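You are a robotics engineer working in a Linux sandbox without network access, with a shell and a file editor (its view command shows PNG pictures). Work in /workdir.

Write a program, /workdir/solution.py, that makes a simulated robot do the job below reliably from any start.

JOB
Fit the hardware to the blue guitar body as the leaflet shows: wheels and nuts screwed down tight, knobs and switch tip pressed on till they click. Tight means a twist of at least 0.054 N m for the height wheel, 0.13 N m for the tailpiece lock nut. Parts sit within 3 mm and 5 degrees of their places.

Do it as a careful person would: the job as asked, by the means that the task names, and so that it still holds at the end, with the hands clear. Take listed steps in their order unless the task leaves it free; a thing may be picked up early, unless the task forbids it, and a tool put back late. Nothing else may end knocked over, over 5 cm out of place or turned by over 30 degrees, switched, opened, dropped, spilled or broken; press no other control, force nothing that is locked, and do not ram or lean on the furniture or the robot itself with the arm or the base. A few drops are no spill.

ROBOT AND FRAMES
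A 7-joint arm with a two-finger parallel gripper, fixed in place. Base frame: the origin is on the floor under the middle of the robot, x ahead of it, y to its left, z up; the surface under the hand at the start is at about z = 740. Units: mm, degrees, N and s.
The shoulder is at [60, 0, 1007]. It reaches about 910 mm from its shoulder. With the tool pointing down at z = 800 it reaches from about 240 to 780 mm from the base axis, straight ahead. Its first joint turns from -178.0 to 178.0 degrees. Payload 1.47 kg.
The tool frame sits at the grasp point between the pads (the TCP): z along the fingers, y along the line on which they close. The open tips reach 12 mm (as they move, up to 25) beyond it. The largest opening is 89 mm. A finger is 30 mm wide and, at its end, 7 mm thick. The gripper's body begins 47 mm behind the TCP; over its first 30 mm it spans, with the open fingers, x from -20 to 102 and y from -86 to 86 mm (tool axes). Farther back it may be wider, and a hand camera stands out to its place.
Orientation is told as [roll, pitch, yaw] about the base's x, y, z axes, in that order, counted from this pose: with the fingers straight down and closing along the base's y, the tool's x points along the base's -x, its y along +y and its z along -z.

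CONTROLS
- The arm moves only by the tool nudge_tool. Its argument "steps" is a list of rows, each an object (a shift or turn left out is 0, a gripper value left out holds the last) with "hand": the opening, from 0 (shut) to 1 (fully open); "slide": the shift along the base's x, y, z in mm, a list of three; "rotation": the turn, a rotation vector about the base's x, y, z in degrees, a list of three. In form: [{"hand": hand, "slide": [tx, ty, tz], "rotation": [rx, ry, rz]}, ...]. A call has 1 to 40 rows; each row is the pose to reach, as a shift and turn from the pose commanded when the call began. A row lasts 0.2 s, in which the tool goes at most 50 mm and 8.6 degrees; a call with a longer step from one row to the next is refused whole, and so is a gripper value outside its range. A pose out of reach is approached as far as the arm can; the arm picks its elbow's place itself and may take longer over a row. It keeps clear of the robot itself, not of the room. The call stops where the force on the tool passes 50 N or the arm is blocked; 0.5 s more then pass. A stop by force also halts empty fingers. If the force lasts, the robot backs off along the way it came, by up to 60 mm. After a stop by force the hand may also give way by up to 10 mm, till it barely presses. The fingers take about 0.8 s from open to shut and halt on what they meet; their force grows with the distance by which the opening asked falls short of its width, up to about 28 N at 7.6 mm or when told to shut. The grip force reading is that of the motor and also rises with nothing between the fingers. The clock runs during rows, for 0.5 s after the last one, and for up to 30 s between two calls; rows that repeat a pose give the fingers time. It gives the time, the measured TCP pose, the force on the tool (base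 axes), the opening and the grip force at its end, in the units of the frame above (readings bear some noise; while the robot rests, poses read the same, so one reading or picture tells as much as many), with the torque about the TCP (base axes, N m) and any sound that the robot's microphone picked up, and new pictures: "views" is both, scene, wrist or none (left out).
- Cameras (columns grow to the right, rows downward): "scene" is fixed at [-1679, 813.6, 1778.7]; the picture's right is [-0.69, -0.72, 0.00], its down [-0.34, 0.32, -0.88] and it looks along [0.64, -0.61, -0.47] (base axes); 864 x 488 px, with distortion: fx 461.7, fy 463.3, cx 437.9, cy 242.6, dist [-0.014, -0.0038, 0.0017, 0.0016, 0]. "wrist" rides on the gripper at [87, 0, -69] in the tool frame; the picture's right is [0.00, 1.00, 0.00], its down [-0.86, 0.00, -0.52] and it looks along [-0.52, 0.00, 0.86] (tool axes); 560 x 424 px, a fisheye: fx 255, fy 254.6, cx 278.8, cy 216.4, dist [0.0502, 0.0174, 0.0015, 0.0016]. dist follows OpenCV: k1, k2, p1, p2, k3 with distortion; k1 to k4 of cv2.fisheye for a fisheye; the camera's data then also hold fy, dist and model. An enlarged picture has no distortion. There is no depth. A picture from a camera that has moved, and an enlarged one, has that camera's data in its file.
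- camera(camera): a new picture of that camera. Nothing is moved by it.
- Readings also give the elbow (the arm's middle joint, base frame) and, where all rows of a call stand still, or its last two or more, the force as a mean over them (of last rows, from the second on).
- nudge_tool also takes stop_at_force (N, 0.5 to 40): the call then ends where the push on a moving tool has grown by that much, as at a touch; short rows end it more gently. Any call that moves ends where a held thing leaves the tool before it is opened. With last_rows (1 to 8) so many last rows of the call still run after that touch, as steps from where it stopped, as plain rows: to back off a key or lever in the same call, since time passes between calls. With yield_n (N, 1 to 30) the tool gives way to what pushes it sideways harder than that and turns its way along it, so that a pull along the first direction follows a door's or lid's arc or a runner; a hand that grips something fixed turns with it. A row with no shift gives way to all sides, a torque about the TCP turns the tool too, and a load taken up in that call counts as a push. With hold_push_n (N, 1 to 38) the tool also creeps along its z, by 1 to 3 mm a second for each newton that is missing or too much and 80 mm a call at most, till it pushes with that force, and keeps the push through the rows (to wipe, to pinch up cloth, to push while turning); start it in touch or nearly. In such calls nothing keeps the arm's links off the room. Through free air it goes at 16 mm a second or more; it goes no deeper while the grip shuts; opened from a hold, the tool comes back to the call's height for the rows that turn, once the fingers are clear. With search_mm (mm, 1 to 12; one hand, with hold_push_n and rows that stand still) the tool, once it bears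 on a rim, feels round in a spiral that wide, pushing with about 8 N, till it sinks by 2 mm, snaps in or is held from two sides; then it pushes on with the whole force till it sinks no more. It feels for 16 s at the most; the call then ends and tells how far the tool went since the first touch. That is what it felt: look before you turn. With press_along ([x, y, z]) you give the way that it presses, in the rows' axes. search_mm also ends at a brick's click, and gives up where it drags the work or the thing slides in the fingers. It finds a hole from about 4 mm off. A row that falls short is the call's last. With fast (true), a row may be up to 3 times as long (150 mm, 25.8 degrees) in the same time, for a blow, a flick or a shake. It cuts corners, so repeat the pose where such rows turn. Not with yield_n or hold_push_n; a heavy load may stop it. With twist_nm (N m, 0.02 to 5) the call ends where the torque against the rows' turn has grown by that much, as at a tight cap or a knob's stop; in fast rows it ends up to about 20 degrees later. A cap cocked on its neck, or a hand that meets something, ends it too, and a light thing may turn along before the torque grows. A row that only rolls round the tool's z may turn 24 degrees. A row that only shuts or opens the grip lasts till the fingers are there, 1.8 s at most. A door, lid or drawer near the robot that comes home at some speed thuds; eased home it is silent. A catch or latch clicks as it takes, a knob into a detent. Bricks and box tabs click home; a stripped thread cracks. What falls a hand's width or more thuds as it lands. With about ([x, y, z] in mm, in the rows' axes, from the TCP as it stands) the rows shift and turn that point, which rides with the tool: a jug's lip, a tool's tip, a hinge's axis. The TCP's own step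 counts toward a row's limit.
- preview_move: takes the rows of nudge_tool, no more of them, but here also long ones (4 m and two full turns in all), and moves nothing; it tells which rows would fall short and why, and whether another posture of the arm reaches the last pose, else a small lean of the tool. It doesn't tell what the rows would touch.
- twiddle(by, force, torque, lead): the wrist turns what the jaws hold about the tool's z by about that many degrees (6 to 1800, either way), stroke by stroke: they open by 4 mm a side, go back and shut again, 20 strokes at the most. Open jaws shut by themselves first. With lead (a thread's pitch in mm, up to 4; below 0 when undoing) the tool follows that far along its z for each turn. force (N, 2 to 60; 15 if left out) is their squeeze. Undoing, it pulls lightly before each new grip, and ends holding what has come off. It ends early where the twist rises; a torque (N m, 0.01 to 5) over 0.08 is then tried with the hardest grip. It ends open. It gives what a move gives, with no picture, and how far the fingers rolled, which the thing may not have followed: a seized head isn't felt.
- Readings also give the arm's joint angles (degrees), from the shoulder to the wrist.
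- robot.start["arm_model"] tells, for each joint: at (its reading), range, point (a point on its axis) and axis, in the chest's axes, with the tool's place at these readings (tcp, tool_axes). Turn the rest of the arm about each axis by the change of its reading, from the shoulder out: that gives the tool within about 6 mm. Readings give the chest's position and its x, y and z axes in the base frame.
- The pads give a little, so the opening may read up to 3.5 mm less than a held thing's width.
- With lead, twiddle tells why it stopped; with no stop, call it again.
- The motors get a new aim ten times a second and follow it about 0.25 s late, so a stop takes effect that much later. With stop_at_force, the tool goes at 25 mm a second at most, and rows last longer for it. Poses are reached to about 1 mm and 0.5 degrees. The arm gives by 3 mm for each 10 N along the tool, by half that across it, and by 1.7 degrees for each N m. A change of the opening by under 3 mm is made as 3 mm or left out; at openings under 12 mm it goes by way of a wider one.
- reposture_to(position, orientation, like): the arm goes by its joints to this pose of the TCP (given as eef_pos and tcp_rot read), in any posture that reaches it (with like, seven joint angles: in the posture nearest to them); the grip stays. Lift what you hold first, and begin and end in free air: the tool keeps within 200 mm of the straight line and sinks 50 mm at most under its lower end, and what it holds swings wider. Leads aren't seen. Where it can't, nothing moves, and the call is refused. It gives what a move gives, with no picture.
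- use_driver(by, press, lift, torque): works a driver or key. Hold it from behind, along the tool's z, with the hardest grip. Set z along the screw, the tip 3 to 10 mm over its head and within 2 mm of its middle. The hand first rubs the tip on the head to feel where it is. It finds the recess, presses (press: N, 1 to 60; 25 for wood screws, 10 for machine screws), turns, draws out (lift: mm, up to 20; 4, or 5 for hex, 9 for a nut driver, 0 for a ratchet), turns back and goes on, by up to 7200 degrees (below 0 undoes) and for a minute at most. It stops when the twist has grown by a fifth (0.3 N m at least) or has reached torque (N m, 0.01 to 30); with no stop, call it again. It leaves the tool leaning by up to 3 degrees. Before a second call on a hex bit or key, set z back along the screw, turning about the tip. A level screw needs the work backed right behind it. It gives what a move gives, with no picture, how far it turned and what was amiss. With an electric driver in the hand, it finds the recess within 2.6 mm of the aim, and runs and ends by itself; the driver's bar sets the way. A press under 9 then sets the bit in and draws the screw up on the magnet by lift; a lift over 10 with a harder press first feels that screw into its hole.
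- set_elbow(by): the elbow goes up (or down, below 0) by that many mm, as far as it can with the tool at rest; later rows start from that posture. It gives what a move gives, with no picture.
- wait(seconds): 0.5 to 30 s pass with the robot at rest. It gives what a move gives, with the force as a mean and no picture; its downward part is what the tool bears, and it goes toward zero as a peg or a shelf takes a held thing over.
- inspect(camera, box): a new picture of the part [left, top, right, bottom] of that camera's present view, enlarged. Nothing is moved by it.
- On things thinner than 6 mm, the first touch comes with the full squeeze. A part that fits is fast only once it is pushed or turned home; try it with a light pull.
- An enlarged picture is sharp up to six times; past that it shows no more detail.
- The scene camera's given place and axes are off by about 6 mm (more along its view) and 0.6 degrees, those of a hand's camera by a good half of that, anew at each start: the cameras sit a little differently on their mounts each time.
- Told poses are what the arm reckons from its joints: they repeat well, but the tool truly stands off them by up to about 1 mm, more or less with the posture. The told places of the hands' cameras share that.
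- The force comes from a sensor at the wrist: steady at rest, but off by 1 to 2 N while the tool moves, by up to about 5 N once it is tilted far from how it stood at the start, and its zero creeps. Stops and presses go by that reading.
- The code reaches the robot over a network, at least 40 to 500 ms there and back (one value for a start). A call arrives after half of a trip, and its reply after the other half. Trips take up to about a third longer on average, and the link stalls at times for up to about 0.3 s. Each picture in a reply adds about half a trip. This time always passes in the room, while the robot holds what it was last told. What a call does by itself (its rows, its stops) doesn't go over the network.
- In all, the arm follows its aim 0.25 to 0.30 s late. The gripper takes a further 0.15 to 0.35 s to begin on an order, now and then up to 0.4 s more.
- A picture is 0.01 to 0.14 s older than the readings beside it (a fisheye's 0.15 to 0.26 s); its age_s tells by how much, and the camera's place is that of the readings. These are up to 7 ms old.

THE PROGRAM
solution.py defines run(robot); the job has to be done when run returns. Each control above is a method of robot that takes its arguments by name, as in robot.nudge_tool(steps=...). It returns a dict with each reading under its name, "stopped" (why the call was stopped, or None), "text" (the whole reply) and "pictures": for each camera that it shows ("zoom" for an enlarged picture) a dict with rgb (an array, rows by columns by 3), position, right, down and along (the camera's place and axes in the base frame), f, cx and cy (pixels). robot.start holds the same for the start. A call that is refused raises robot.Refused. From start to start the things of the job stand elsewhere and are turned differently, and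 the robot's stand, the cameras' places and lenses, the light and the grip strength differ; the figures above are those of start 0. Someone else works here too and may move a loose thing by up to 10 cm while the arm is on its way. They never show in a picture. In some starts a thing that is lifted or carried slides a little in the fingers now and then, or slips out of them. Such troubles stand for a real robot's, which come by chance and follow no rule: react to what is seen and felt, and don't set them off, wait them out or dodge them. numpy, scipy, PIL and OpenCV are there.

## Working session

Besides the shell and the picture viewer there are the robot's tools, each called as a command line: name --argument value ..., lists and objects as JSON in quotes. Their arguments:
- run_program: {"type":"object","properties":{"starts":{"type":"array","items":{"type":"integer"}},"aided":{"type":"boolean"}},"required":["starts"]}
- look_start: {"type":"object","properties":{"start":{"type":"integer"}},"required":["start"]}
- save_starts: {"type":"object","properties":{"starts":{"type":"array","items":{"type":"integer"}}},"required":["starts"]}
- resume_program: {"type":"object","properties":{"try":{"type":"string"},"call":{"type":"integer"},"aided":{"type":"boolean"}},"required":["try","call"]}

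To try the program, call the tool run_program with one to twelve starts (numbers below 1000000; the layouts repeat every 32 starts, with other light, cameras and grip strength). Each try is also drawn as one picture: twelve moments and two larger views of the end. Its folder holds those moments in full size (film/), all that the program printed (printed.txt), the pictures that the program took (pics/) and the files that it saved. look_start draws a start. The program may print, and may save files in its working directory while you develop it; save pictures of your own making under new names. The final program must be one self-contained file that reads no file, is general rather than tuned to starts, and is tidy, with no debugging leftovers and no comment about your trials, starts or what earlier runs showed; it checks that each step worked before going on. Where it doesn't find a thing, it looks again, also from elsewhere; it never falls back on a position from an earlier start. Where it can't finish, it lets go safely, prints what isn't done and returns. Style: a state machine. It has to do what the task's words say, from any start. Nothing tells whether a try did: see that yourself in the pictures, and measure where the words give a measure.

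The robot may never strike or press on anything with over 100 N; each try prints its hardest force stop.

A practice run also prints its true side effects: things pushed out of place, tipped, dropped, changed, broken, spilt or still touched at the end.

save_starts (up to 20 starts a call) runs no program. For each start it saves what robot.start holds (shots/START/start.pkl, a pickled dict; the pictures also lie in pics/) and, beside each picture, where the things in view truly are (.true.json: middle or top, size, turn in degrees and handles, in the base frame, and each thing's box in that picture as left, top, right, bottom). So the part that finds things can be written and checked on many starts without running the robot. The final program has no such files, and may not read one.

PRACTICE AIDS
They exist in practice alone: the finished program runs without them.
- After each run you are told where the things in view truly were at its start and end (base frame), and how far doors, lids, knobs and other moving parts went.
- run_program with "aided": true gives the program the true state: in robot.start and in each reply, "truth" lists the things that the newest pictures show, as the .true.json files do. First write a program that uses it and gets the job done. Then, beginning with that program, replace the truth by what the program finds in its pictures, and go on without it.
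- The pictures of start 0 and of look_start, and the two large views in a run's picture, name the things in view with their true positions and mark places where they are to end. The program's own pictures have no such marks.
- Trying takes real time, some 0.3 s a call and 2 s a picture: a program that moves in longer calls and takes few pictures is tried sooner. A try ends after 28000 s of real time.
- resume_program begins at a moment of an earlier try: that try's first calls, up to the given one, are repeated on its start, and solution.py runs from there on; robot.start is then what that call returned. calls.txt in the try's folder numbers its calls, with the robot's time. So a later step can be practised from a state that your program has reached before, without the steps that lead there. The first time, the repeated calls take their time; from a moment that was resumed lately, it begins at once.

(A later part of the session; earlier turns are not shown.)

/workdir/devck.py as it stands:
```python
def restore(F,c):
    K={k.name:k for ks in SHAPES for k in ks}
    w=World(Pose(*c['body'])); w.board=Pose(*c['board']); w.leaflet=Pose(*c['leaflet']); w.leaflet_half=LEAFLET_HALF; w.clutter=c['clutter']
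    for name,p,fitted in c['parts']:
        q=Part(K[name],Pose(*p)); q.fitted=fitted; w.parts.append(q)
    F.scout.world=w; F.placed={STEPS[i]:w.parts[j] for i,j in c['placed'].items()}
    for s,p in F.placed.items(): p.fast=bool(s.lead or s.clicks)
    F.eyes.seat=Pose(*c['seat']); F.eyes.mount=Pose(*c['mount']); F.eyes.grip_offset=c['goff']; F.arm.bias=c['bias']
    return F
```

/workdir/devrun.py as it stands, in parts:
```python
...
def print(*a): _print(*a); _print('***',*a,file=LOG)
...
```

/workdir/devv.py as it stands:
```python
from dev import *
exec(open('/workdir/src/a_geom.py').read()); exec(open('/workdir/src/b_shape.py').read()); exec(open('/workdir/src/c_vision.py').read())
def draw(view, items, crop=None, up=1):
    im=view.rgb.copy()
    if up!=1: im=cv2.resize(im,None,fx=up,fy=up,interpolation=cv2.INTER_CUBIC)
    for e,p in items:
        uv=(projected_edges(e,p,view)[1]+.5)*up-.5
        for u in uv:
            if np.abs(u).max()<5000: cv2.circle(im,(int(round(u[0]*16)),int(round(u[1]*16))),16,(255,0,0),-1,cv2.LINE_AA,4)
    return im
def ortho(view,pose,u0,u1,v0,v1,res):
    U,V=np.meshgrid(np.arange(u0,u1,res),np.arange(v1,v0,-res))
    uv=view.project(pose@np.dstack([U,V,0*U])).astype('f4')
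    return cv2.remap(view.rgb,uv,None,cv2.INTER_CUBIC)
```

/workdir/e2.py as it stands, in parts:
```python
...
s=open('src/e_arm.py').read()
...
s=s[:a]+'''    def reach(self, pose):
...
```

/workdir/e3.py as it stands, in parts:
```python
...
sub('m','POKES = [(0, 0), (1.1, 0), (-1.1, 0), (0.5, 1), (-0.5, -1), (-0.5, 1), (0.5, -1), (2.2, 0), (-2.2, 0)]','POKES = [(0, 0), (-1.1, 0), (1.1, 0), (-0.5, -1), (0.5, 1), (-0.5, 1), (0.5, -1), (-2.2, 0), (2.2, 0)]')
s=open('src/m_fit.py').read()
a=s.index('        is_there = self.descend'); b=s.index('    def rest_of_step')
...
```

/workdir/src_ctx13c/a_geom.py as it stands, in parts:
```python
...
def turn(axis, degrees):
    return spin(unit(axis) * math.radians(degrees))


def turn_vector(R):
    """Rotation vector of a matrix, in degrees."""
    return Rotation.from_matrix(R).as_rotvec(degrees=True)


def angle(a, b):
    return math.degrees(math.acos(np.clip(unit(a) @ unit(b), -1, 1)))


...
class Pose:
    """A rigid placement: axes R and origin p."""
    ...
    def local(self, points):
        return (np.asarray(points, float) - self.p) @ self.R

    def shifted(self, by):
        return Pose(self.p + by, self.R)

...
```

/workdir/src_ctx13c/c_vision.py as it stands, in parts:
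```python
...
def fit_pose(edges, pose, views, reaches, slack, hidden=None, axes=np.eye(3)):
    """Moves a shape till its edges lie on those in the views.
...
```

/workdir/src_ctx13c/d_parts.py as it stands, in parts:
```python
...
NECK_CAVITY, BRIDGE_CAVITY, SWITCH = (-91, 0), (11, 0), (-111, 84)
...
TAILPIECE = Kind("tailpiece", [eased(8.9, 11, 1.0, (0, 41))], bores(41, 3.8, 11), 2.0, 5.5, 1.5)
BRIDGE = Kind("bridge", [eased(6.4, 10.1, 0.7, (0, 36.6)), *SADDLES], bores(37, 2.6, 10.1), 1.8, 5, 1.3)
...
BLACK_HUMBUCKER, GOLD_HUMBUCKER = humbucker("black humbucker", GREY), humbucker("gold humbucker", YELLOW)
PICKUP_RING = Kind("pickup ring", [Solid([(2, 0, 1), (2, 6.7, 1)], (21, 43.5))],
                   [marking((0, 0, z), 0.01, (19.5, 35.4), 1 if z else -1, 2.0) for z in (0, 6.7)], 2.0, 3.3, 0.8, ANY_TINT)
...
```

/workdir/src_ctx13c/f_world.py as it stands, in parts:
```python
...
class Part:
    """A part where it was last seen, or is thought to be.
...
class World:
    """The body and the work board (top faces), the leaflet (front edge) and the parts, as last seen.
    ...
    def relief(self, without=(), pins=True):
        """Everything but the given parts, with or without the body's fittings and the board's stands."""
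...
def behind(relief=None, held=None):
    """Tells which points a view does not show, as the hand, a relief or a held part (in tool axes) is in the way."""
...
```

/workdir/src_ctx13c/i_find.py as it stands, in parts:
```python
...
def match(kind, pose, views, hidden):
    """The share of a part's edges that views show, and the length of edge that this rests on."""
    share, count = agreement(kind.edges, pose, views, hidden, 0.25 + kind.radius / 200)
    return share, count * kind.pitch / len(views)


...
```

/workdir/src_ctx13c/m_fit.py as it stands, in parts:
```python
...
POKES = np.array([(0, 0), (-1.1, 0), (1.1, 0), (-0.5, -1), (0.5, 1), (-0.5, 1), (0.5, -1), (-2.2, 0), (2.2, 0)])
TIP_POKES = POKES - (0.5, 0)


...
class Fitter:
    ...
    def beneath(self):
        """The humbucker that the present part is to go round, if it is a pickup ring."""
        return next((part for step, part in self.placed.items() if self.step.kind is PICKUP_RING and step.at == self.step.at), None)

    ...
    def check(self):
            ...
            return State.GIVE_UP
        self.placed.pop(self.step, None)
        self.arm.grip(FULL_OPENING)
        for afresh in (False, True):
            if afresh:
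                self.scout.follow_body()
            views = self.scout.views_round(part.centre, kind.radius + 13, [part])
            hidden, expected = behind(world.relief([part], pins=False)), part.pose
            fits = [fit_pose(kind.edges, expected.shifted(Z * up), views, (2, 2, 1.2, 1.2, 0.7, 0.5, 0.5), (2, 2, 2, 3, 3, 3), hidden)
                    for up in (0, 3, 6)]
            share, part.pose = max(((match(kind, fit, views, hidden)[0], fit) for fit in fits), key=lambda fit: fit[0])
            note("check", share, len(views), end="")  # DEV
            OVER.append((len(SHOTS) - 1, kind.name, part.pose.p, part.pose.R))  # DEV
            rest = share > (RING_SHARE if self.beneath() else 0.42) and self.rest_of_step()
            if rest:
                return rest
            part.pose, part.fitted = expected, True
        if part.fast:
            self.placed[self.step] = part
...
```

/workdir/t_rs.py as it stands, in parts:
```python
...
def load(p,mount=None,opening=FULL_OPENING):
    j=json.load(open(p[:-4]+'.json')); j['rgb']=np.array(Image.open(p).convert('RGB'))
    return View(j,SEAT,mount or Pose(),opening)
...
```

```bash
cd /workdir && ls /tmp/rs_*.pkl | wc -l; grep -n "RING_SHARE" solution.py; sed -n 801,945p solution.py; cat devs.py | head -30; cat py; nproc
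```

```text
23
1125:RING_SHARE = 0.53
1274:            others = [part for part in world.parts if kind is not PICKUP_RING or part.kind is kind or share < RING_SHARE]
2266:            rest = share > (RING_SHARE if self.beneath() else 0.42) and self.rest_of_step()
class Part:
    """A part where it was last seen, or is thought to be.

    fresh: seen from close by and not touched since; fitted: put at its place; fast: screwed tight or clicked home.
    """

    def __init__(self, kind, pose, fresh=False):
        self.kind, self.pose, self.fresh, self.fitted, self.fast = kind, pose, fresh, False, False

    def hides(self, points, eye):
        way = points[:, None] + unit(eye - points)[:, None] * np.arange(1, 70, 1.5)[:, None]
        return (self.kind.distance(self.pose.local(way)) < 0.7).any(1)

    @property
    def centre(self):
        return self.pose @ self.kind.middle


class Relief:
    """The height of everything, on a millimetre grid that lies along the work board."""

    def __init__(self, board, heights):
        self.board, self.heights, self.grown = board, heights, {0: heights}

    def cells(self, points):
        return self.board.local(points)[..., :2] - MAP_LOW

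    def at(self, points, margin=0):
        """The greatest height within a margin of each point; with a margin below zero, the least."""
        if margin not in self.grown:
            disc = cv2.getStructuringElement(cv2.MORPH_ELLIPSE if abs(margin) < 5 else cv2.MORPH_RECT, (2 * abs(margin) + 1,) * 2)
            self.grown[margin] = (cv2.dilate if margin > 0 else cv2.erode)(self.heights, disc)
        cell = np.clip(np.rint(self.cells(points)).astype(int), 0, np.subtract(MAP_SIZE, 1))
        return self.grown[margin][cell[..., 1], cell[..., 0]]

    def clearance(self, points, margin=0):
        return (points[..., 2] - self.at(points, margin)).min(-1)

    def fill(self, outline, height):
        cv2.fillPoly(self.heights, [np.rint(self.cells(outline) * 16).astype(np.int32)], float(height), shift=4)

    def add(self, solid, pose):
        """Raises the relief to a solid's upper side."""
        hull = pose @ solid.hull()
        planes = ConvexHull(np.column_stack([self.cells(hull), hull[:, 2]])).equations
        low = np.clip(np.floor(self.cells(hull).min(0)).astype(int), 0, MAP_SIZE)
        high = np.clip(np.ceil(self.cells(hull).max(0)).astype(int) + 1, 0, MAP_SIZE)
        patch = self.heights[low[1]:high[1], low[0]:high[0]]
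        if patch.size:
            inside = np.zeros(patch.shape, np.uint8)
            cv2.fillConvexPoly(inside, cv2.convexHull(np.rint((self.cells(hull) - low) * 16).astype(np.int32)), 1, shift=4)
            roofs = np.unique(planes[planes[:, 2] > 0.15].round(4), axis=0)
            cells = np.dstack(np.meshgrid(np.arange(low[0], high[0]), np.arange(low[1], high[1])))
            top = (-(cells @ roofs[:, :2].T + roofs[:, 3]) / roofs[:, 2]).min(-1)
            np.maximum(patch, np.where(inside > 0, top, 0), out=patch, casting="unsafe")

    def hides(self, points, eye):
        """Which points have something between them and an eye."""
        rays = unit(eye - points)
        way = points[:, None] + rays[:, None] * np.r_[2:20:1.5, 20:100:4][:, None]
        return (way[..., 2] < self.at(way) - 1.0).any(1)


def level(outline, z=0.0):
    return np.column_stack([outline, np.full(len(outline), z)])


def rectangle(half, at=(0, 0), z=0.0):
    return level(np.array([(1, 1), (-1, 1), (-1, -1), (1, -1)]) * half + at, z)


class World:
    """The body and the work board (top faces), the leaflet (front edge) and the parts, as last seen.

    Till the leaflet has been seen, it counts as filling the whole strip behind the board.
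    """

    def __init__(self, body):
        self.body = body
        self.board = body @ Pose((1, 0, -BODY_HEIGHT))
        self.leaflet, self.leaflet_half = self.board @ Pose((0, BOARD_HALF[1] + 20, -BOARD_HEIGHT)), BOARD_HALF[0]
        self.parts = []
        self.clutter = np.zeros((0, 3))

    @property
    def bench(self):
        return self.board.p[2] - BOARD_HEIGHT

    def parts_on_stands(self):
        """The parts that wait on the board's stands when the job begins."""
        return [Part(kind, self.board @ Pose((*at, STAND_HEIGHT))) for at, kind, _ in STANDS if kind]

    def missing(self, kinds):
        """Those of the kinds of which fewer parts are known than the job needs."""
        return [kind for kind in kinds if sum(part.kind is kind for part in self.parts) < sum(step.kind is kind for step in STEPS)]

    def add(self, part):
        """Takes in a part that has been seen, in place of any loose one that was thought to lie within it."""
        kept = [other for other in self.parts if other.fitted or part.kind.distance(part.pose.local(other.centre)) > 0]
        self.parts = [*kept, part]

    def move_body(self, body):
        for part in self.parts:
            if part.fitted:
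                part.pose = body @ self.body.inverse() @ part.pose
        self.body = body

    def ground(self):
        """The relief of the broad surfaces alone."""
        return self.relief(self.parts, pins=False)

    def relief(self, without=(), pins=True):
        """Everything but the given parts, with or without the body's fittings and the board's stands."""
        relief = Relief(self.board, np.full(MAP_SIZE[::-1], self.bench, np.float32))
        relief.fill(self.board @ rectangle(np.subtract(BOARD_HALF, 0.5)), self.board.p[2])
        relief.fill(self.body @ level(BODY_OUTLINE), self.body.p[2])
        for at in (NECK_CAVITY, BRIDGE_CAVITY):
            relief.fill(self.body @ rectangle(np.subtract(CAVITY_HALF, 0.5), at), self.body.p[2] - CAVITY_DEPTH)
        for rise in np.arange(0, LEAFLET_RISE + 1, 5.0):
            front = max(rise - 5, 0) * LEAFLET_RUN / LEAFLET_RISE
            half = (self.leaflet_half + 3, (LEAFLET_DEPTH - front) / 2)
            relief.fill(self.leaflet @ rectangle(half, (0, front + half[1])), self.bench + rise)
        fixtures = [(self.body, at, solids) for at, solids in FITTINGS] + [(self.board, at, solids) for at, _, solids in STANDS]
        for frame, at, solids in fixtures if pins else ():
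            for solid in solids:
                relief.add(solid, frame @ Pose((*at, 0)))
        for part in self.parts:
            if part not in without:
                for solid in part.kind.solids:
                    relief.add(solid, part.pose)
        return relief


def behind(relief=None, held=None):
    """Tells which points a view does not show, as the hand, a relief or a held part (in tool axes) is in the way."""
    def hidden(points, view):
        result = view.behind_hand(points)
        if relief:
            result |= relief.hides(points, view.camera.p)
        if held:
            result |= held.hides(view.tool.local(points), view.tool.local(view.camera.p))
        return result
    return hidden


# dev: load all sources
from dev import *
import glob as _g, time, re
for _f in sorted(_g.glob('/workdir/src/[a-y]_*.py')): exec(compile(open(_f).read(),_f,'exec'))
exec(open('/workdir/devv.py').read().split('\n',2)[2])
exec([l for l in open('/workdir/devrun.py') if l.startswith('KINDS')][0])
np.set_printoptions(precision=2,suppress=True,linewidth=200)
LAY=json.load(open('/workdir/layouts.json'))
class FakeRobot:
    def __init__(s,n): s.start=pickle.load(open(f'/workdir/shots/{n}/start.pkl','rb'))
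def tool_of(s): return Pose(s['eef'],Rotation.from_euler('xyz',s['rpy'],degrees=True).as_matrix()@FINGERS_DOWN)
SEAT=Pose([86.6,0,-68.6],np.array([[0,1,0],[-.8563,0,-.5165],[-.5165,0,.8563]]).T)
def V(s,mount=None): return View(s,SEAT,mount or Pose(),s['width'])
exec(open('/workdir/devck.py').read())
def note(*a,end='\n'): print(*a,end=end)
def offline(run,placed):
    C=pickle.load(open(f'/workdir/runs/{run}/ckpt.pkl','rb')); c=[c for c in C.values() if c['state']=='NEXT_STEP' and len(c['placed'])==placed][-1]
    F=restore(Fitter(FakeRobot(int(run.split('start')[1])%32)),c); F.step=STEPS[placed]; F.part=F.loose(F.step.kind)[0]
    return F
def replay(run,which=0):
    """Fitter at checkpoint number `which`, and a function call numbers -> views"""
    C=pickle.load(open(f'/workdir/runs/{run}/ckpt.pkl','rb')); F=restore(Fitter(FakeRobot(int(run.split('start')[1])%32)),list(C.values())[which]); d=data(run)
    F.world.board=Pose(*list(C.values())[-1]['board'])
    if not F.world.parts: F.world.parts=[Part(kind,F.world.board@Pose((*at,STAND_HEIGHT))) for at,kind,_ in STANDS if kind]
    return F,lambda lo,hi=None:[View(s,F.eyes.seat,F.eyes.mount,s['width']) for s in d['shots'] if lo<=s['call']<=(hi or lo) and s['cam']=='zoom']
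#!/bin/bash
# run a dev script with /workdir on the path
PYTHONPATH=$PYTHONPATH:/workdir exec python3 "$@"
2
```

```bash
cd /workdir && cat > t_rs2.py <<'E'
from t_rs import *
def shares(r):
    (b,m,groups)=pickle.load(open('/tmp/rs_'+r+'.pkl','rb')); body,mount=Pose(*b),Pose(*m)
    out=[]
    for at,pics in groups:
        views=[load(p,mount) for p in pics]
        world=World(body)
        def put(kind,at,z): 
            p=Part(kind,body@Pose((*at,z))); p.fitted=True; world.parts.append(p); return p
        put(BLACK_HUMBUCKER,BRIDGE_CAVITY,-15.8); put(GOLD_HUMBUCKER,NECK_CAVITY,-15.8); put(BRIDGE,(55,0),6.8); put(TAILPIECE,(99,0),7.6)
        kind=PICKUP_RING; expected=body@Pose((*at,0)); hidden=behind(world.relief(pins=False))
        fits=[fit_pose(kind.edges, expected.shifted(Z * up), views, (2, 2, 1.2, 1.2, 0.7, 0.5, 0.5), (2, 2, 2, 3, 3, 3), hidden) for up in (0, 3, 6)]
        share,pose=max(((match(kind, fit, views, hidden)[0], fit) for fit in fits), key=lambda fit: fit[0])
        per=[round(match(kind,pose,[v],hidden)[0],2) for v in views]
        off=body.local(pose.p)-(*at,0)
        print(r,at[0],pics[0].split('/')[-1][:4],len(pics),round(share,2),per,off,round(angle(pose.axis,Z),1),flush=True)
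        out.append((at,pics,share,(pose.p,pose.R)))
    pickle.dump(out,open('/tmp/rs2_'+r+'.pkl','wb'))
runs=sorted(p[8:-4] for p in _g.glob('/tmp/rs_0*.pkl'))
for r in runs[int(sys.argv[1])::2]: shares(r)
E
(./py t_rs2.py 0 > /tmp/a0.txt 2>&1 & ./py t_rs2.py 1 > /tmp/a1.txt 2>&1; wait); sort /tmp/a0.txt /tmp/a1.txt | sed 's/np.float64//g' | awk '{print}' | sort -k5,5n | cut -c1-130
```

```text
                                 ^^
                                 ^^
    runs=sorted(p[8:-4] for p in _g.glob('/tmp/rs_0*.pkl'))
    runs=sorted(p[8:-4] for p in _g.glob('/tmp/rs_0*.pkl'))
  File "/workdir/t_rs2.py", line 19, in <module>
  File "/workdir/t_rs2.py", line 19, in <module>
NameError: name '_g' is not defined
NameError: name '_g' is not defined
Traceback (most recent call last):
Traceback (most recent call last):
```

```bash
cd /workdir && sed -i 's/^from t_rs import \*/from t_rs import *\nimport glob as _g/' t_rs2.py
(./py t_rs2.py 0 > /tmp/a0.txt 2>&1 & ./py t_rs2.py 1 > /tmp/a1.txt 2>&1; wait); sort /tmp/a0.txt /tmp/a1.txt | sed 's/np.float64//g; s/_start/_/' | sort -k5,5n | cut -c1-130 > /tmp/a.txt; wc -l /tmp/a.txt; head -90 /tmp/a.txt
```

```text
92 /tmp/a.txt
062_3013 -91 608_ 3 0.26 [(0.35), (0.26), (0.18)] [0.52 0.3  0.18] 1.3
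062_3015 11 499_ 3 0.27 [(0.36), (0.22), (0.21)] [ 0.17 -0.32  3.13] 1.7
062_3023 -91 638_ 3 0.27 [(0.21), (0.27), (0.31)] [-0.15  0.3   0.79] 1.4
062_3008 11 527_ 3 0.28 [(0.37), (0.2), (0.29)] [-0.06 -0.4   0.82] 1.2
062_3012 -91 585_ 3 0.28 [(0.38), (0.25), (0.23)] [0.35 0.32 0.33] 0.3
062_3016 -91 625_ 3 0.28 [(0.3), (0.25), (0.29)] [ 0.07 -0.04  0.03] 0.5
062_3009 -91 605_ 3 0.29 [(0.34), (0.23), (0.32)] [-0.03  0.07  0.5 ] 1.0
062_3009 11 559_ 3 0.29 [(0.35), (0.2), (0.34)] [-0.06  0.16  1.15] 2.2
053_1011 -91 577_ 3 0.3 [(0.31), (0.23), (0.36)] [-0.51  0.93  4.16] 1.5
053_27 -91 574_ 3 0.3 [(0.44), (0.23), (0.23)] [ 0.35 -0.38  1.25] 1.7
053_29 11 484_ 3 0.3 [(0.21), (0.4), (0.3)] [-0.19  0.19  0.98] 2.4
062_3011 -91 615_ 3 0.3 [(0.19), (0.36), (0.36)] [ 0.56 -0.16  5.92] 3.8
062_3013 11 560_ 3 0.3 [(0.35), (0.24), (0.31)] [-0.14 -0.08  2.21] 1.3
062_3021 -91 604_ 3 0.3 [(0.21), (0.26), (0.43)] [-0.24  0.2   0.76] 0.9
053_1002 11 555_ 3 0.31 [(0.29), (0.25), (0.38)] [ 0.06 -0.43  0.35] 0.6
053_1011 11 529_ 3 0.31 [(0.27), (0.29), (0.35)] [-0.17  0.15  2.89] 1.1
053_22 11 519_ 3 0.31 [(0.26), (0.29), (0.36)] [-0.31 -0.24  6.54] 2.6
053_24 -91 542_ 3 0.31 [(0.18), (0.36), (0.4)] [ 0.73 -0.29  5.28] 3.3
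062_3011 11 591_ 3 0.31 [(0.4), (0.22), (0.27)] [0.18 0.14 1.13] 3.2
062_3012 11 541_ 3 0.31 [(0.3), (0.24), (0.37)] [ 0.26 -0.18  0.94] 2.2
053_29 -91 508_ 3 0.32 [(0.22), (0.39), (0.34)] [ 0.67 -0.02  5.67] 3.9
062_3006 11 567_ 3 0.32 [(0.3), (0.24), (0.4)] [-0.04 -0.42  0.31] 0.8
062_3008 -91 549_ 3 0.32 [(0.4), (0.25), (0.32)] [ 0.1  -0.01  0.36] 0.9
062_3016 11 569_ 3 0.32 [(0.44), (0.28), (0.22)] [-0.35 -0.27  0.79] 1.5
062_3019 -91 616_ 3 0.32 [(0.18), (0.34), (0.46)] [-0.76 -0.07  6.58] 3.0
053_1002 -91 608_ 3 0.33 [(0.42), (0.22), (0.3)] [-0.12 -0.32  1.34] 3.5
053_22 -91 567_ 3 0.33 [(0.49), (0.22), (0.26)] [0.31 0.11 0.61] 1.9
053_27 11 527_ 3 0.33 [(0.36), (0.23), (0.39)] [-0.22 -0.11  1.76] 2.0
053_28 -91 659_ 3 0.33 [(0.41), (0.23), (0.31)] [0.03 0.14 1.38] 3.6
053_28 11 607_ 3 0.33 [(0.24), (0.34), (0.4)] [-0.41  0.25  6.06] 3.8
053_31 11 629_ 3 0.33 [(0.21), (0.41), (0.38)] [-0.44 -0.01  5.27] 4.3
062_3006 -91 590_ 3 0.33 [(0.29), (0.31), (0.38)] [-0.09 -0.13  0.34] 0.9
062_3019 11 594_ 3 0.33 [(0.3), (0.3), (0.39)] [ 0.37 -0.13  2.3 ] 2.1
062_3021 11 563_ 3 0.33 [(0.31), (0.26), (0.41)] [ 0.02 -0.41  0.43] 0.9
062_3023 11 539_ 3 0.33 [(0.31), (0.3), (0.36)] [-0.25  0.14  1.5 ] 1.3
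053_23 -91 548_ 3 0.34 [(0.4), (0.34), (0.29)] [-0.24  0.5   0.36] 4.3
053_23 11 500_ 3 0.34 [(0.41), (0.38), (0.24)] [-0.3  -0.47  0.94] 1.4
053_24 11 483_ 3 0.34 [(0.31), (0.27), (0.41)] [ 0.13 -0.12  0.69] 2.4
062_3020 -91 539_ 3 0.35 [(0.45), (0.25), (0.29)] [-0.07  0.1   1.01] 1.5
053_31 -91 700_ 3 0.36 [(0.21), (0.41), (0.46)] [-0.89  0.08  6.1 ] 5.5
062_3020 11 513_ 3 0.36 [(0.21), (0.47), (0.4)] [0.6  0.2  5.19] 2.6
062_3009 11 651_ 2 0.45 [(0.49), (0.41)] [ 0.11 -0.03  3.35] 1.1
053_31 -91 760_ 3 0.59 [(0.63), (0.57), (0.55)] [0.78 0.36 0.25] 2.7
062_3008 -91 613_ 3 0.59 [(0.47), (0.68), (0.59)] [ 0.42 -0.39  0.36] 2.3
062_3013 11 922_ 2 0.62 [(0.42), (0.83)] [0.26 0.5  3.08] 2.0
062_3008 -91 860_ 2 0.63 [(0.61), (0.65)] [0.25 0.29 1.37] 1.0
062_3008 -91 876_ 2 0.66 [(0.59), (0.72)] [0.32 0.12 1.08] 3.6
053_31 11 729_ 3 0.69 [(0.82), (0.56), (0.68)] [0.8  0.23 0.17] 2.5
053_28 11 690_ 3 0.73 [(0.61), (0.77), (0.76)] [ 0.2  -0.03  1.  ] 0.4
062_3020 11 571_ 3 0.74 [(0.72), (0.75), (0.72)] [ 0.07 -0.03  0.34] 0.4
062_3011 -91 677_ 3 0.75 [(0.75), (0.67), (0.82)] [-0.5   0.31  1.39] 0.8
053_28 -91 723_ 3 0.76 [(0.82), (0.74), (0.71)] [-0.39  0.06 -0.12] 1.8
053_1002 -91 928_ 3 0.77 [(0.85), (0.71), (0.69)] [-0.26  0.22  0.39] 0.1
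062_3023 11 942_ 3 0.79 [(0.8), (0.8), (0.75)] [0.07 0.51 0.57] 0.3
053_26 11 650_ 3 0.81 [(0.74), (0.8), (0.87)] [ 0.49 -0.53  0.34] 0.6
062_3021 11 632_ 2 0.81 [(0.74), (0.87)] [ 0.38 -0.38  0.05] 1.0
053_29 11 539_ 3 0.82 [(0.82), (0.78), (0.85)] [-0.29  0.24  0.68] 0.5
062_3011 -91 915_ 2 0.82 [(0.86), (0.76)] [-0.33  0.53  0.77] 0.6
062_3019 11 647_ 3 0.82 [(0.84), (0.75), (0.84)] [0.47 0.23 0.2 ] 0.4
053_1002 11 920_ 2 0.83 [(0.82), (0.83)] [ 0.57 -0.24  0.57] 0.6
053_24 -91 606_ 3 0.83 [(0.73), (0.89), (0.84)] [-0.44  0.31  0.21] 0.5
053_28 -91 1052 2 0.83 [(0.83), (0.79)] [-0.58  0.4   0.22] 0.7
062_3012 -91 648_ 2 0.83 [(0.88), (0.78)] [0.63 0.29 0.35] 0.7
053_1011 11 604_ 3 0.84 [(0.8), (0.86), (0.83)] [0.65 0.3  0.34] 0.4
053_31 -91 1016 2 0.84 [(0.88), (0.77)] [0.93 0.44 0.2 ] 0.4
062_3011 11 644_ 3 0.84 [(0.76), (0.87), (0.87)] [-0.17 -0.4   0.22] 0.3
062_3015 -91 927_ 2 0.84 [(0.84), (0.81)] [-0.38  0.49  0.11] 0.4
062_3021 -91 663_ 3 0.84 [(0.84), (0.85), (0.8)] [-0.12 -0.41  0.26] 0.5
053_23 11 578_ 2 0.85 [(0.81), (0.88)] [-0.36 -0.32  0.04] 0.1
053_24 11 575_ 3 0.85 [(0.88), (0.81), (0.83)] [0.02 0.08 0.05] 0.3
062_3006 11 621_ 3 0.85 [(0.83), (0.82), (0.88)] [ 0.51 -0.7   0.33] 1.0
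053_24 -91 880_ 2 0.86 [(0.85), (0.85)] [-0.5   0.62  0.56] 0.4
053_29 -91 809_ 2 0.86 [(0.85), (0.86)] [-0.81  0.53 -0.1 ] 0.7
062_3006 -91 654_ 3 0.86 [(0.86), (0.76), (0.93)] [0.5  0.1  0.04] 0.4
062_3016 -91 905_ 2 0.86 [(0.85), (0.85)] [-0.31  0.78 -0.2 ] 0.3
053_22 -91 631_ 2 0.87 [(0.84), (0.87)] [0.39 0.21 0.34] 0.1
053_26 -91 1040 2 0.87 [(0.87), (0.85)] [-0.47  0.64  0.07] 0.2
062_3019 -91 681_ 3 0.87 [(0.8), (0.92), (0.87)] [-0.14  0.51  0.19] 0.1
062_3019 -91 906_ 2 0.87 [(0.86), (0.86)] [-0.13  0.59  0.31] 0.2
053_1011 -91 635_ 3 0.88 [(0.81), (0.89), (0.91)] [0.6  0.45 0.16] 0.5
053_29 -91 573_ 3 0.88 [(0.81), (0.93), (0.87)] [-0.74  0.38  0.07] 0.1
062_3020 -91 603_ 3 0.88 [(0.84), (0.83), (0.91)] [-0.32  0.28  0.24] 0.3
053_1002 11 635_ 3 0.89 [(0.81), (0.92), (0.9)] [ 0.55 -0.56 -0.45] 0.5
053_1011 -91 897_ 2 0.89 [(0.91), (0.85)] [0.38 0.45 0.27] 0.1
053_27 11 936_ 2 0.89 [(0.87), (0.89)] [0.18 0.67 0.28] 0.5
062_3020 -91 837_ 2 0.89 [(0.87), (0.89)] [-0.32  0.51  0.3 ] 0.4
053_1002 -91 665_ 3 0.9 [(0.87), (0.89), (0.91)] [-0.14  0.13 -0.34] 0.5
062_3021 -91 905_ 2 0.9 [(0.86), (0.92)] [-0.29 -0.4   0.02] 0.3
062_3006 -91 891_ 2 0.91 [(0.9), (0.9)] [0.45 0.36 0.36] 0.3
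062_3012 11 904_ 2 0.91 [(0.89), (0.91)] [0.59 0.48 0.5 ] 0.2
```

```bash
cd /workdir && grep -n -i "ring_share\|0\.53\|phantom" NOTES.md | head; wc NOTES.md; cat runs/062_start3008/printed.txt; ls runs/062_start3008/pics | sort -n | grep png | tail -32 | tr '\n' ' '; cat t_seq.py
```

```text
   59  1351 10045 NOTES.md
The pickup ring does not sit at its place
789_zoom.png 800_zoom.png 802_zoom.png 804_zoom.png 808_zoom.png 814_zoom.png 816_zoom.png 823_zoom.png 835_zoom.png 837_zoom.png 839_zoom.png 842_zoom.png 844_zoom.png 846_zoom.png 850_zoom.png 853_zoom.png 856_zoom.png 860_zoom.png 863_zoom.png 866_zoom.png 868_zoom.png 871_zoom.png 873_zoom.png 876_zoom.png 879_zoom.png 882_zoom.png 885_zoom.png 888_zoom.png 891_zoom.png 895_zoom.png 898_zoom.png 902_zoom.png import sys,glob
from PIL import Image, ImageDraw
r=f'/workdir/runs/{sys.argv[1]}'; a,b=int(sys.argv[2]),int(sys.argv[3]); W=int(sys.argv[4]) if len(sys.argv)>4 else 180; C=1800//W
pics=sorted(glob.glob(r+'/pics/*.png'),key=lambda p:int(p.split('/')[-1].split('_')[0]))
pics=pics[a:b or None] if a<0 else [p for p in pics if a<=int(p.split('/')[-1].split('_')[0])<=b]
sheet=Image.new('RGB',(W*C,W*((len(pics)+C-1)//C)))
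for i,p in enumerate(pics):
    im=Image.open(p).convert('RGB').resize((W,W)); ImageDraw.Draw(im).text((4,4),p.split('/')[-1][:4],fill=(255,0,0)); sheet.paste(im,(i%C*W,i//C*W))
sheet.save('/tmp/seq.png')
```

```bash
cd /workdir && cat > t_rs3.py <<'E'
from t_rs import *
import glob as _g
r='062_start3008'
(b,m,groups)=pickle.load(open('/tmp/rs_'+r+'.pkl','rb')); body,mount=Pose(*b),Pose(*m)
P=lambda n:f'/workdir/runs/{r}/pics/{n}_zoom.png'
for nums in ((860,863,866),(876,879,882),(885,888,891)):
    at=NECK_CAVITY
    views=[load(P(n),mount) for n in nums]
    world=World(body)
    def put(kind,at,z): 
        p=Part(kind,body@Pose((*at,z))); p.fitted=True; world.parts.append(p); return p
    put(BLACK_HUMBUCKER,BRIDGE_CAVITY,-15.8); put(GOLD_HUMBUCKER,NECK_CAVITY,-15.8); put(BRIDGE,(55,0),6.8); put(TAILPIECE,(99,0),7.6)
    kind=PICKUP_RING; hidden=behind(world.relief(pins=False))
    for expected in (body@Pose((*at,0)), body@Pose((at[0]+.42,-.39,.36),turn(X,2.3)), body@Pose((at[0]+.42,-.39,.36),turn(Y,2.3)),body@Pose((at[0]+.42,-.39,.36),turn(Y,-2.3))):
        fits=[fit_pose(kind.edges, expected.shifted(Z * up), views, (2, 2, 1.2, 1.2, 0.7, 0.5, 0.5), (2, 2, 2, 3, 3, 3), hidden) for up in (0, 3, 6)]
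        print(nums,[(round(float(match(kind,f,views,hidden)[0]),2),body.local(f.p)-(*at,0),turn_vector(body.R.T@f.R)) for f in fits])
E
./py t_rs3.py; python3 t_seq.py 062_start3008 856 891 300
```

```text
(860, 863, 866) [(0.58, array([ 0.54, -0.24,  0.35]), array([-0.63, -0.2 , -0.15])), (0.56, array([0.28, 0.11, 2.36]), array([-0.98, -0.04,  0.04])), (0.44, array([ 0.24, -0.  ,  4.55]), array([ 0.51, -2.58, -0.21]))]
(860, 863, 866) [(0.66, array([ 0.85, -0.54,  0.21]), array([ 1.96, -0.86,  0.34])), (0.59, array([ 0.63, -0.26,  2.81]), array([ 2.38,  0.73, -0.09])), (0.43, array([ 0.5 , -0.1 ,  5.42]), array([3.84, 0.88, 0.41]))]
(860, 863, 866) [(0.75, array([ 1.04, -0.16, -0.07]), array([-0.5 ,  1.82, -0.  ])), (0.6, array([ 0.22, -0.59,  3.71]), array([ 0.03,  3.57, -0.03])), (0.52, array([ 0.56, -0.52,  4.42]), array([ 0.08,  1.94, -0.09]))]
(860, 863, 866) [(0.66, array([ 0.97, -0.28,  0.34]), array([-0.73, -4.14, -0.35])), (0.61, array([ 0.39, -0.43,  2.49]), array([ 0.35, -0.49, -0.03])), (0.41, array([ 0.64, -0.3 ,  5.32]), array([ 0.03, -3.36, -0.06]))]
(876, 879, 882) [(0.56, array([ 0.06, -0.33,  0.22]), array([-0.12, -1.42,  0.05])), (0.52, array([0.21, 0.21, 3.35]), array([-0.03,  1.76, -0.02])), (0.48, array([0.33, 0.38, 4.21]), array([1.07, 0.33, 0.18]))]
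(876, 879, 882) [(0.85, array([ 1.06, -0.43, -0.27]), array([ 0.27, -0.39, -0.05])), (0.61, array([ 0.5 , -0.24,  2.63]), array([2.7 , 0.96, 0.44])), (0.5, array([ 0.36, -0.49,  4.45]), array([1.42, 0.64, 0.03]))]
(876, 879, 882) [(0.87, array([ 1.06, -0.44,  0.1 ]), array([ 0.23,  1.02, -0.04])), (0.58, array([ 0.22, -0.45,  3.  ]), array([0.61, 4.41, 0.21])), (0.41, array([ 0.9 , -0.5 ,  5.49]), array([-0.3 , -0.68, -0.03]))]
(876, 879, 882) [(0.67, array([ 0.8 , -0.48,  0.11]), array([-0.14, -5.17,  0.01])), (0.58, array([ 0.67, -0.41,  2.1 ]), array([ 0.66, -1.86,  0.22])), (0.45, array([ 0.72, -0.49,  6.92]), array([-0.06, -4.94, -0.02]))]
(885, 888, 891) [(0.47, array([ 0.22, -0.23,  0.23]), array([-0.02, -1.57,  0.35])), (0.57, array([0.26, 0.05, 2.4 ]), array([-0.06, -0.58, -0.03])), (0.47, array([ 0.17, -0.44,  4.64]), array([-0.94, -2.06,  0.2 ]))]
(885, 888, 891) [(0.7, array([ 0.95, -0.36, -0.62]), array([0.85, 0.42, 0.1 ])), (0.54, array([ 0.38, -0.42,  2.72]), array([ 2.74, -0.19,  0.17])), (0.4, array([ 0.5 , -0.21,  5.67]), array([2.98, 0.29, 0.37]))]
(885, 888, 891) [(0.7, array([ 0.9 , -0.33, -0.6 ]), array([ 0.2 ,  1.43, -0.02])), (0.56, array([ 0.14, -0.29,  3.6 ]), array([-0.86,  3.5 ,  0.21])), (0.45, array([ 0.74, -0.4 ,  5.01]), array([-0.23,  1.2 ,  0.04]))]
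(885, 888, 891) [(0.58, array([ 0.94, -0.24,  0.37]), array([-0.12, -6.  ,  0.07])), (0.57, array([ 0.4 , -0.28,  2.68]), array([-0.86, -1.  ,  0.2 ])), (0.44, array([ 0.5 , -0.41,  5.11]), array([-0.6 , -2.9 ,  0.22]))]
```

View /tmp/seq.png

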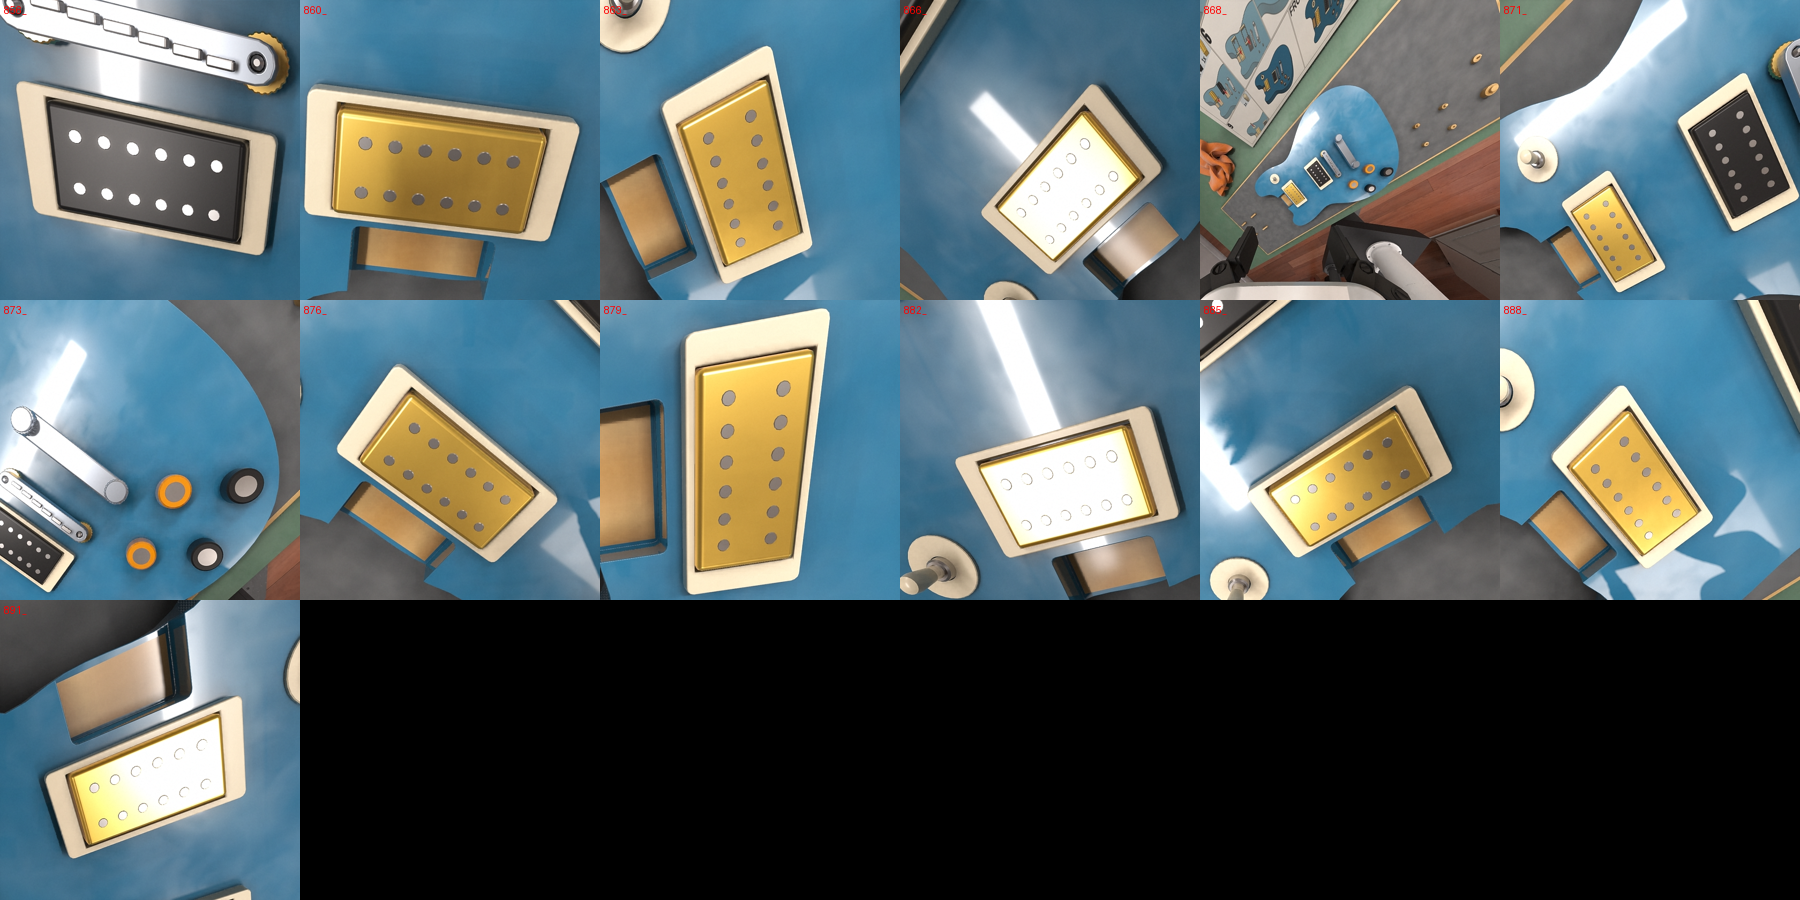

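```bash
cd /workdir && cat > t_rs2.py <<'E'
from t_rs import *
import glob as _g
def shares(r):
    (b,m,groups)=pickle.load(open('/tmp/rs_'+r+'.pkl','rb')); body,mount=Pose(*b),Pose(*m)
    if r=='062_start3008':
        groups+= [(NECK_CAVITY,[f'/workdir/runs/{r}/pics/{n}_zoom.png' for n in nums]) for nums in ((860,863,866),(876,879,882),(885,888,891))]
    if r=='062_start3013':
        groups+= [(BRIDGE_CAVITY,[f'/workdir/runs/{r}/pics/{n}_zoom.png' for n in nums]) for nums in ((922,924,927),)]
    for at,pics in groups:
        views=[load(p,mount) for p in pics]
        world=World(body)
        def put(kind,at,z): 
            p=Part(kind,body@Pose((*at,z))); p.fitted=True; world.parts.append(p); return p
        put(BLACK_HUMBUCKER,BRIDGE_CAVITY,-15.8); put(GOLD_HUMBUCKER,NECK_CAVITY,-15.8); put(BRIDGE,(55,0),6.8); put(TAILPIECE,(99,0),7.6)
        kind=PICKUP_RING; expected=body@Pose((*at,0)); hidden=behind(world.relief(pins=False))
        res=[]
        S=[(0,0,0),(0,0,3),(0,0,6)]; T=[(x,y,0) for x in (-1,1) for y in (-1,1)]
        t=time.time()
        fits=[fit_pose(kind.edges, expected.shifted(body.R@s), views, (2, 2, 1.2, 1.2, 0.7, 0.5, 0.5), (2, 2, 2, 3, 3, 3), hidden) for s in S+T]
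        sh=[match(kind, fit, views, hidden)[0] for fit in fits]
        a,bb=int(np.argmax(sh[:3])),int(np.argmax(sh))
        print(r,at[0],pics[0].split('/')[-1][:4],len(pics),round(sh[bb],2),round(sh[a],2),body.local(fits[bb].p)-(*at,0),round(angle(fits[bb].axis,Z),1),round(time.time()-t,1),flush=True)
runs=sorted(p[8:-4] for p in _g.glob('/tmp/rs_0*.pkl'))
for r in runs[int(sys.argv[1])::2]: shares(r)
E
(./py t_rs2.py 0 > /tmp/a0.txt 2>&1 & ./py t_rs2.py 1 > /tmp/a1.txt 2>&1; wait); sort /tmp/a0.txt /tmp/a1.txt | sed 's/np.float64//g; s/_start/_/' | sort -k5,5n | cut -c1-130 > /tmp/a.txt; wc -l /tmp/a.txt; sed -n 33,66p /tmp/a.txt
```

```text
96 /tmp/a.txt
062_3019 11 594_ 3 0.35 0.33 [-1.04  1.33 -1.75] 0.7 0.2
053_31 -91 700_ 3 0.36 0.36 [-0.9   0.09  6.09] 5.5 0.2
062_3020 11 513_ 3 0.36 0.35 [ 1.25  1.16 -1.87] 2.1 0.2
062_3021 -91 604_ 3 0.36 0.3 [-1.68  1.53 -2.31] 1.2 0.2
062_3021 11 563_ 3 0.36 0.33 [-1.1  -1.31 -1.73] 1.7 0.2
062_3020 -91 539_ 3 0.37 0.35 [ 1.   -1.76 -1.12] 0.2 0.2
062_3013 -91 608_ 3 0.38 0.26 [-2.18  0.63  0.16] 0.5 0.2
053_1002 -91 608_ 3 0.39 0.33 [ 0.76  1.04 -0.47] 2.7 0.2
053_22 -91 567_ 3 0.4 0.33 [-2.54 -1.84 -0.73] 0.8 0.2
062_3009 11 651_ 2 0.45 0.45 [ 0.11 -0.03  3.35] 1.1 0.1
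053_28 11 690_ 3 0.73 0.73 [ 0.2  -0.03  1.  ] 0.4 0.2
053_1002 -91 928_ 3 0.77 0.77 [-0.26  0.22  0.39] 0.1 0.2
062_3008 -91 860_ 3 0.79 0.58 [ 1.36 -0.86 -0.27] 0.1 0.2
053_31 11 729_ 3 0.8 0.69 [0.88 0.63 0.55] 0.6 0.2
053_26 11 650_ 3 0.81 0.81 [ 0.49 -0.53  0.34] 0.6 0.2
053_29 11 539_ 3 0.82 0.82 [-0.29  0.24  0.68] 0.5 0.2
062_3019 11 647_ 3 0.82 0.82 [0.47 0.23 0.2 ] 0.4 0.2
062_3012 -91 648_ 2 0.83 0.83 [0.63 0.29 0.35] 0.7 0.1
053_1002 11 920_ 2 0.84 0.83 [ 0.65 -0.72  0.58] 0.7 0.1
053_1011 11 604_ 3 0.84 0.84 [0.65 0.3  0.34] 0.4 0.2
053_28 -91 1052 2 0.84 0.83 [-0.65  0.68  0.  ] 0.4 0.1
062_3008 -91 860_ 2 0.84 0.63 [ 1.36 -0.17 -0.23] 0.4 0.1
062_3008 -91 885_ 3 0.84 0.57 [ 1.46 -0.34 -0.07] 0.1 0.2
062_3011 11 644_ 3 0.84 0.84 [-0.17 -0.4   0.22] 0.3 0.2
062_3015 -91 927_ 2 0.84 0.84 [-0.38  0.5   0.11] 0.4 0.1
062_3021 -91 663_ 3 0.84 0.84 [-0.12 -0.41  0.26] 0.5 0.2
053_23 11 578_ 2 0.85 0.85 [-0.36 -0.32  0.04] 0.1 0.1
053_24 11 575_ 3 0.85 0.85 [0.02 0.08 0.05] 0.3 0.2
053_31 -91 760_ 3 0.85 0.59 [1.42 0.51 0.2 ] 0.6 0.2
062_3011 -91 915_ 2 0.85 0.82 [-0.35  0.98  0.49] 0.2 0.1
053_24 -91 606_ 3 0.86 0.83 [-0.47  0.54  0.19] 0.3 0.2
053_24 -91 880_ 2 0.86 0.86 [-0.5   0.62  0.56] 0.4 0.1
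062_3006 -91 654_ 3 0.86 0.86 [0.5  0.1  0.04] 0.4 0.2
062_3006 11 621_ 3 0.86 0.85 [ 0.54 -0.89  0.26] 0.5 0.2
```

```bash
cd /workdir && cat > e17.py <<'E'
p='src/m_fit.py'; s=open(p).read()
old='''            fits = [fit_pose(kind.edges, expected.shifted(Z * up), views, (2, 2, 1.2, 1.2, 0.7, 0.5, 0.5), (2, 2, 2, 3, 3, 3), hidden)
                    for up in (0, 3, 6)]
'''
new='''            guesses = [expected.shifted(world.body.R @ shift) for shift in RISES + (RING_PLAY if self.beneath() else [])]
            fits = [fit_pose(kind.edges, guess, views, (2, 2, 1.2, 1.2, 0.7, 0.5, 0.5), (2, 2, 2, 3, 3, 3), hidden) for guess in guesses]
'''
assert s.count(old)==1; s=s.replace(old,new)
old='''TIP_POKES = POKES - (0.5, 0)
'''
new=old+'''
# Where a fitted part is looked for: at its place or standing too high; a pickup ring also to each side, as it has play.
RISES = [(0, 0, up) for up in (0, 3, 6)]
RING_PLAY = [(x, y, 0) for x in (-1, 1) for y in (-1, 1)]
'''
assert s.count(old)==1; s=s.replace(old,new)
open(p,'w').write(s)
E
python3 e17.py && ./mk.sh && python3 t_names.py; diff solution.py final_v2.py; sed -n 1803,1818p solution.py; python3 -c "
import solution as s, numpy as np
b=s.Pose((1,2,3),s.turn(s.Z,30)); print([b.shifted(b.R@sh).p for sh in s.RISES+s.RING_PLAY])"; cp solution.py final_v3.py; cp -r src src_ctx14
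```

```text
unused local outward swept_edges
unused local path hull
unused local normals hull
unused local tip finger_edges
unused local y finger_edges
unused local faces finger_edges
unused local start send
unused local lack travel
unused local sweeps resting_axes
unused local rise slopes_near
unused local outline search
unused local across pinches
unused local cost pinches
unused local cost staging_grasp
unused local spot staging_pose
unused local top press
unused ['POST', 'POT', 'STUD', 'block', 'run']
methods unused ['survey', 'next_step', 'plan', 'make_room', 'pick', 'hover', 'insert', 'screw', 'press', 'check', 'recover', 'give_up']
attrs unused set()
long [1689, 2268] 2338
1814,1817d1813
< # Where a fitted part is looked for: at its place or standing too high; a pickup ring also to each side, as it has play.
< RISES = [(0, 0, up) for up in (0, 3, 6)]
< RING_PLAY = [(x, y, 0) for x in (-1, 1) for y in (-1, 1)]
< 
2267,2268c2263,2264
<             guesses = [expected.shifted(world.body.R @ shift) for shift in RISES + (RING_PLAY if self.beneath() else [])]
<             fits = [fit_pose(kind.edges, guess, views, (2, 2, 1.2, 1.2, 0.7, 0.5, 0.5), (2, 2, 2, 3, 3, 3), hidden) for guess in guesses]
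---
>             fits = [fit_pose(kind.edges, expected.shifted(Z * up), views, (2, 2, 1.2, 1.2, 0.7, 0.5, 0.5), (2, 2, 2, 3, 3, 3), hidden)
>                     for up in (0, 3, 6)]


# ---------------------------------------------------------------- the job, as a state machine

ATTEMPTS = 16
HOVER_HEIGHT = 32.0

# Where a part is tried, one after another, along the jaws' width and their line; the switch tip's are set off a little.
POKES = np.array([(0, 0), (-1.1, 0), (1.1, 0), (-0.5, -1), (0.5, 1), (-0.5, 1), (0.5, -1), (-2.2, 0), (2.2, 0)])
TIP_POKES = POKES - (0.5, 0)

# Where a fitted part is looked for: at its place or standing too high; a pickup ring also to each side, as it has play.
RISES = [(0, 0, up) for up in (0, 3, 6)]
RING_PLAY = [(x, y, 0) for x in (-1, 1) for y in (-1, 1)]


[array([1., 2., 3.]), array([1., 2., 6.]), array([1., 2., 9.]), array([0.6339746, 0.6339746, 3.       ]), array([-0.3660254,  2.3660254,  3.       ]), array([2.3660254, 1.6339746, 3.       ]), array([1.3660254, 3.3660254, 3.       ])]
```

```bash
cd /workdir && cat > e18.py <<'E'
p='src/m_fit.py'; s=open(p).read()
old='''            fits = [fit_pose(kind.edges, guess, views, (2, 2, 1.2, 1.2, 0.7, 0.5, 0.5), (2, 2, 2, 3, 3, 3), hidden) for guess in guesses]
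'''
new='''            fits = [fit_pose(kind.edges, guess, views, (2, 2, 1.2, 1.2, 0.7, 0.5, 0.5), (2, 2, 2, 3, 3, 3), hidden)
                    for guess in guesses]
'''
assert s.count(old)==1; s=s.replace(old,new)
open(p,'w').write(s)
E
python3 e18.py && ./mk.sh && python3 -m py_compile solution.py && diff solution.py final_v2.py; cp solution.py final_v3.py; cp src/* src_ctx14/ 2>/dev/null
```

```text
1814,1817d1813
< # Where a fitted part is looked for: at its place or standing too high; a pickup ring also to each side, as it has play.
< RISES = [(0, 0, up) for up in (0, 3, 6)]
< RING_PLAY = [(x, y, 0) for x in (-1, 1) for y in (-1, 1)]
< 
2267,2269c2263,2264
<             guesses = [expected.shifted(world.body.R @ shift) for shift in RISES + (RING_PLAY if self.beneath() else [])]
<             fits = [fit_pose(kind.edges, guess, views, (2, 2, 1.2, 1.2, 0.7, 0.5, 0.5), (2, 2, 2, 3, 3, 3), hidden)
<                     for guess in guesses]
---
>             fits = [fit_pose(kind.edges, expected.shifted(Z * up), views, (2, 2, 1.2, 1.2, 0.7, 0.5, 0.5), (2, 2, 2, 3, 3, 3), hidden)
>                     for up in (0, 3, 6)]
```

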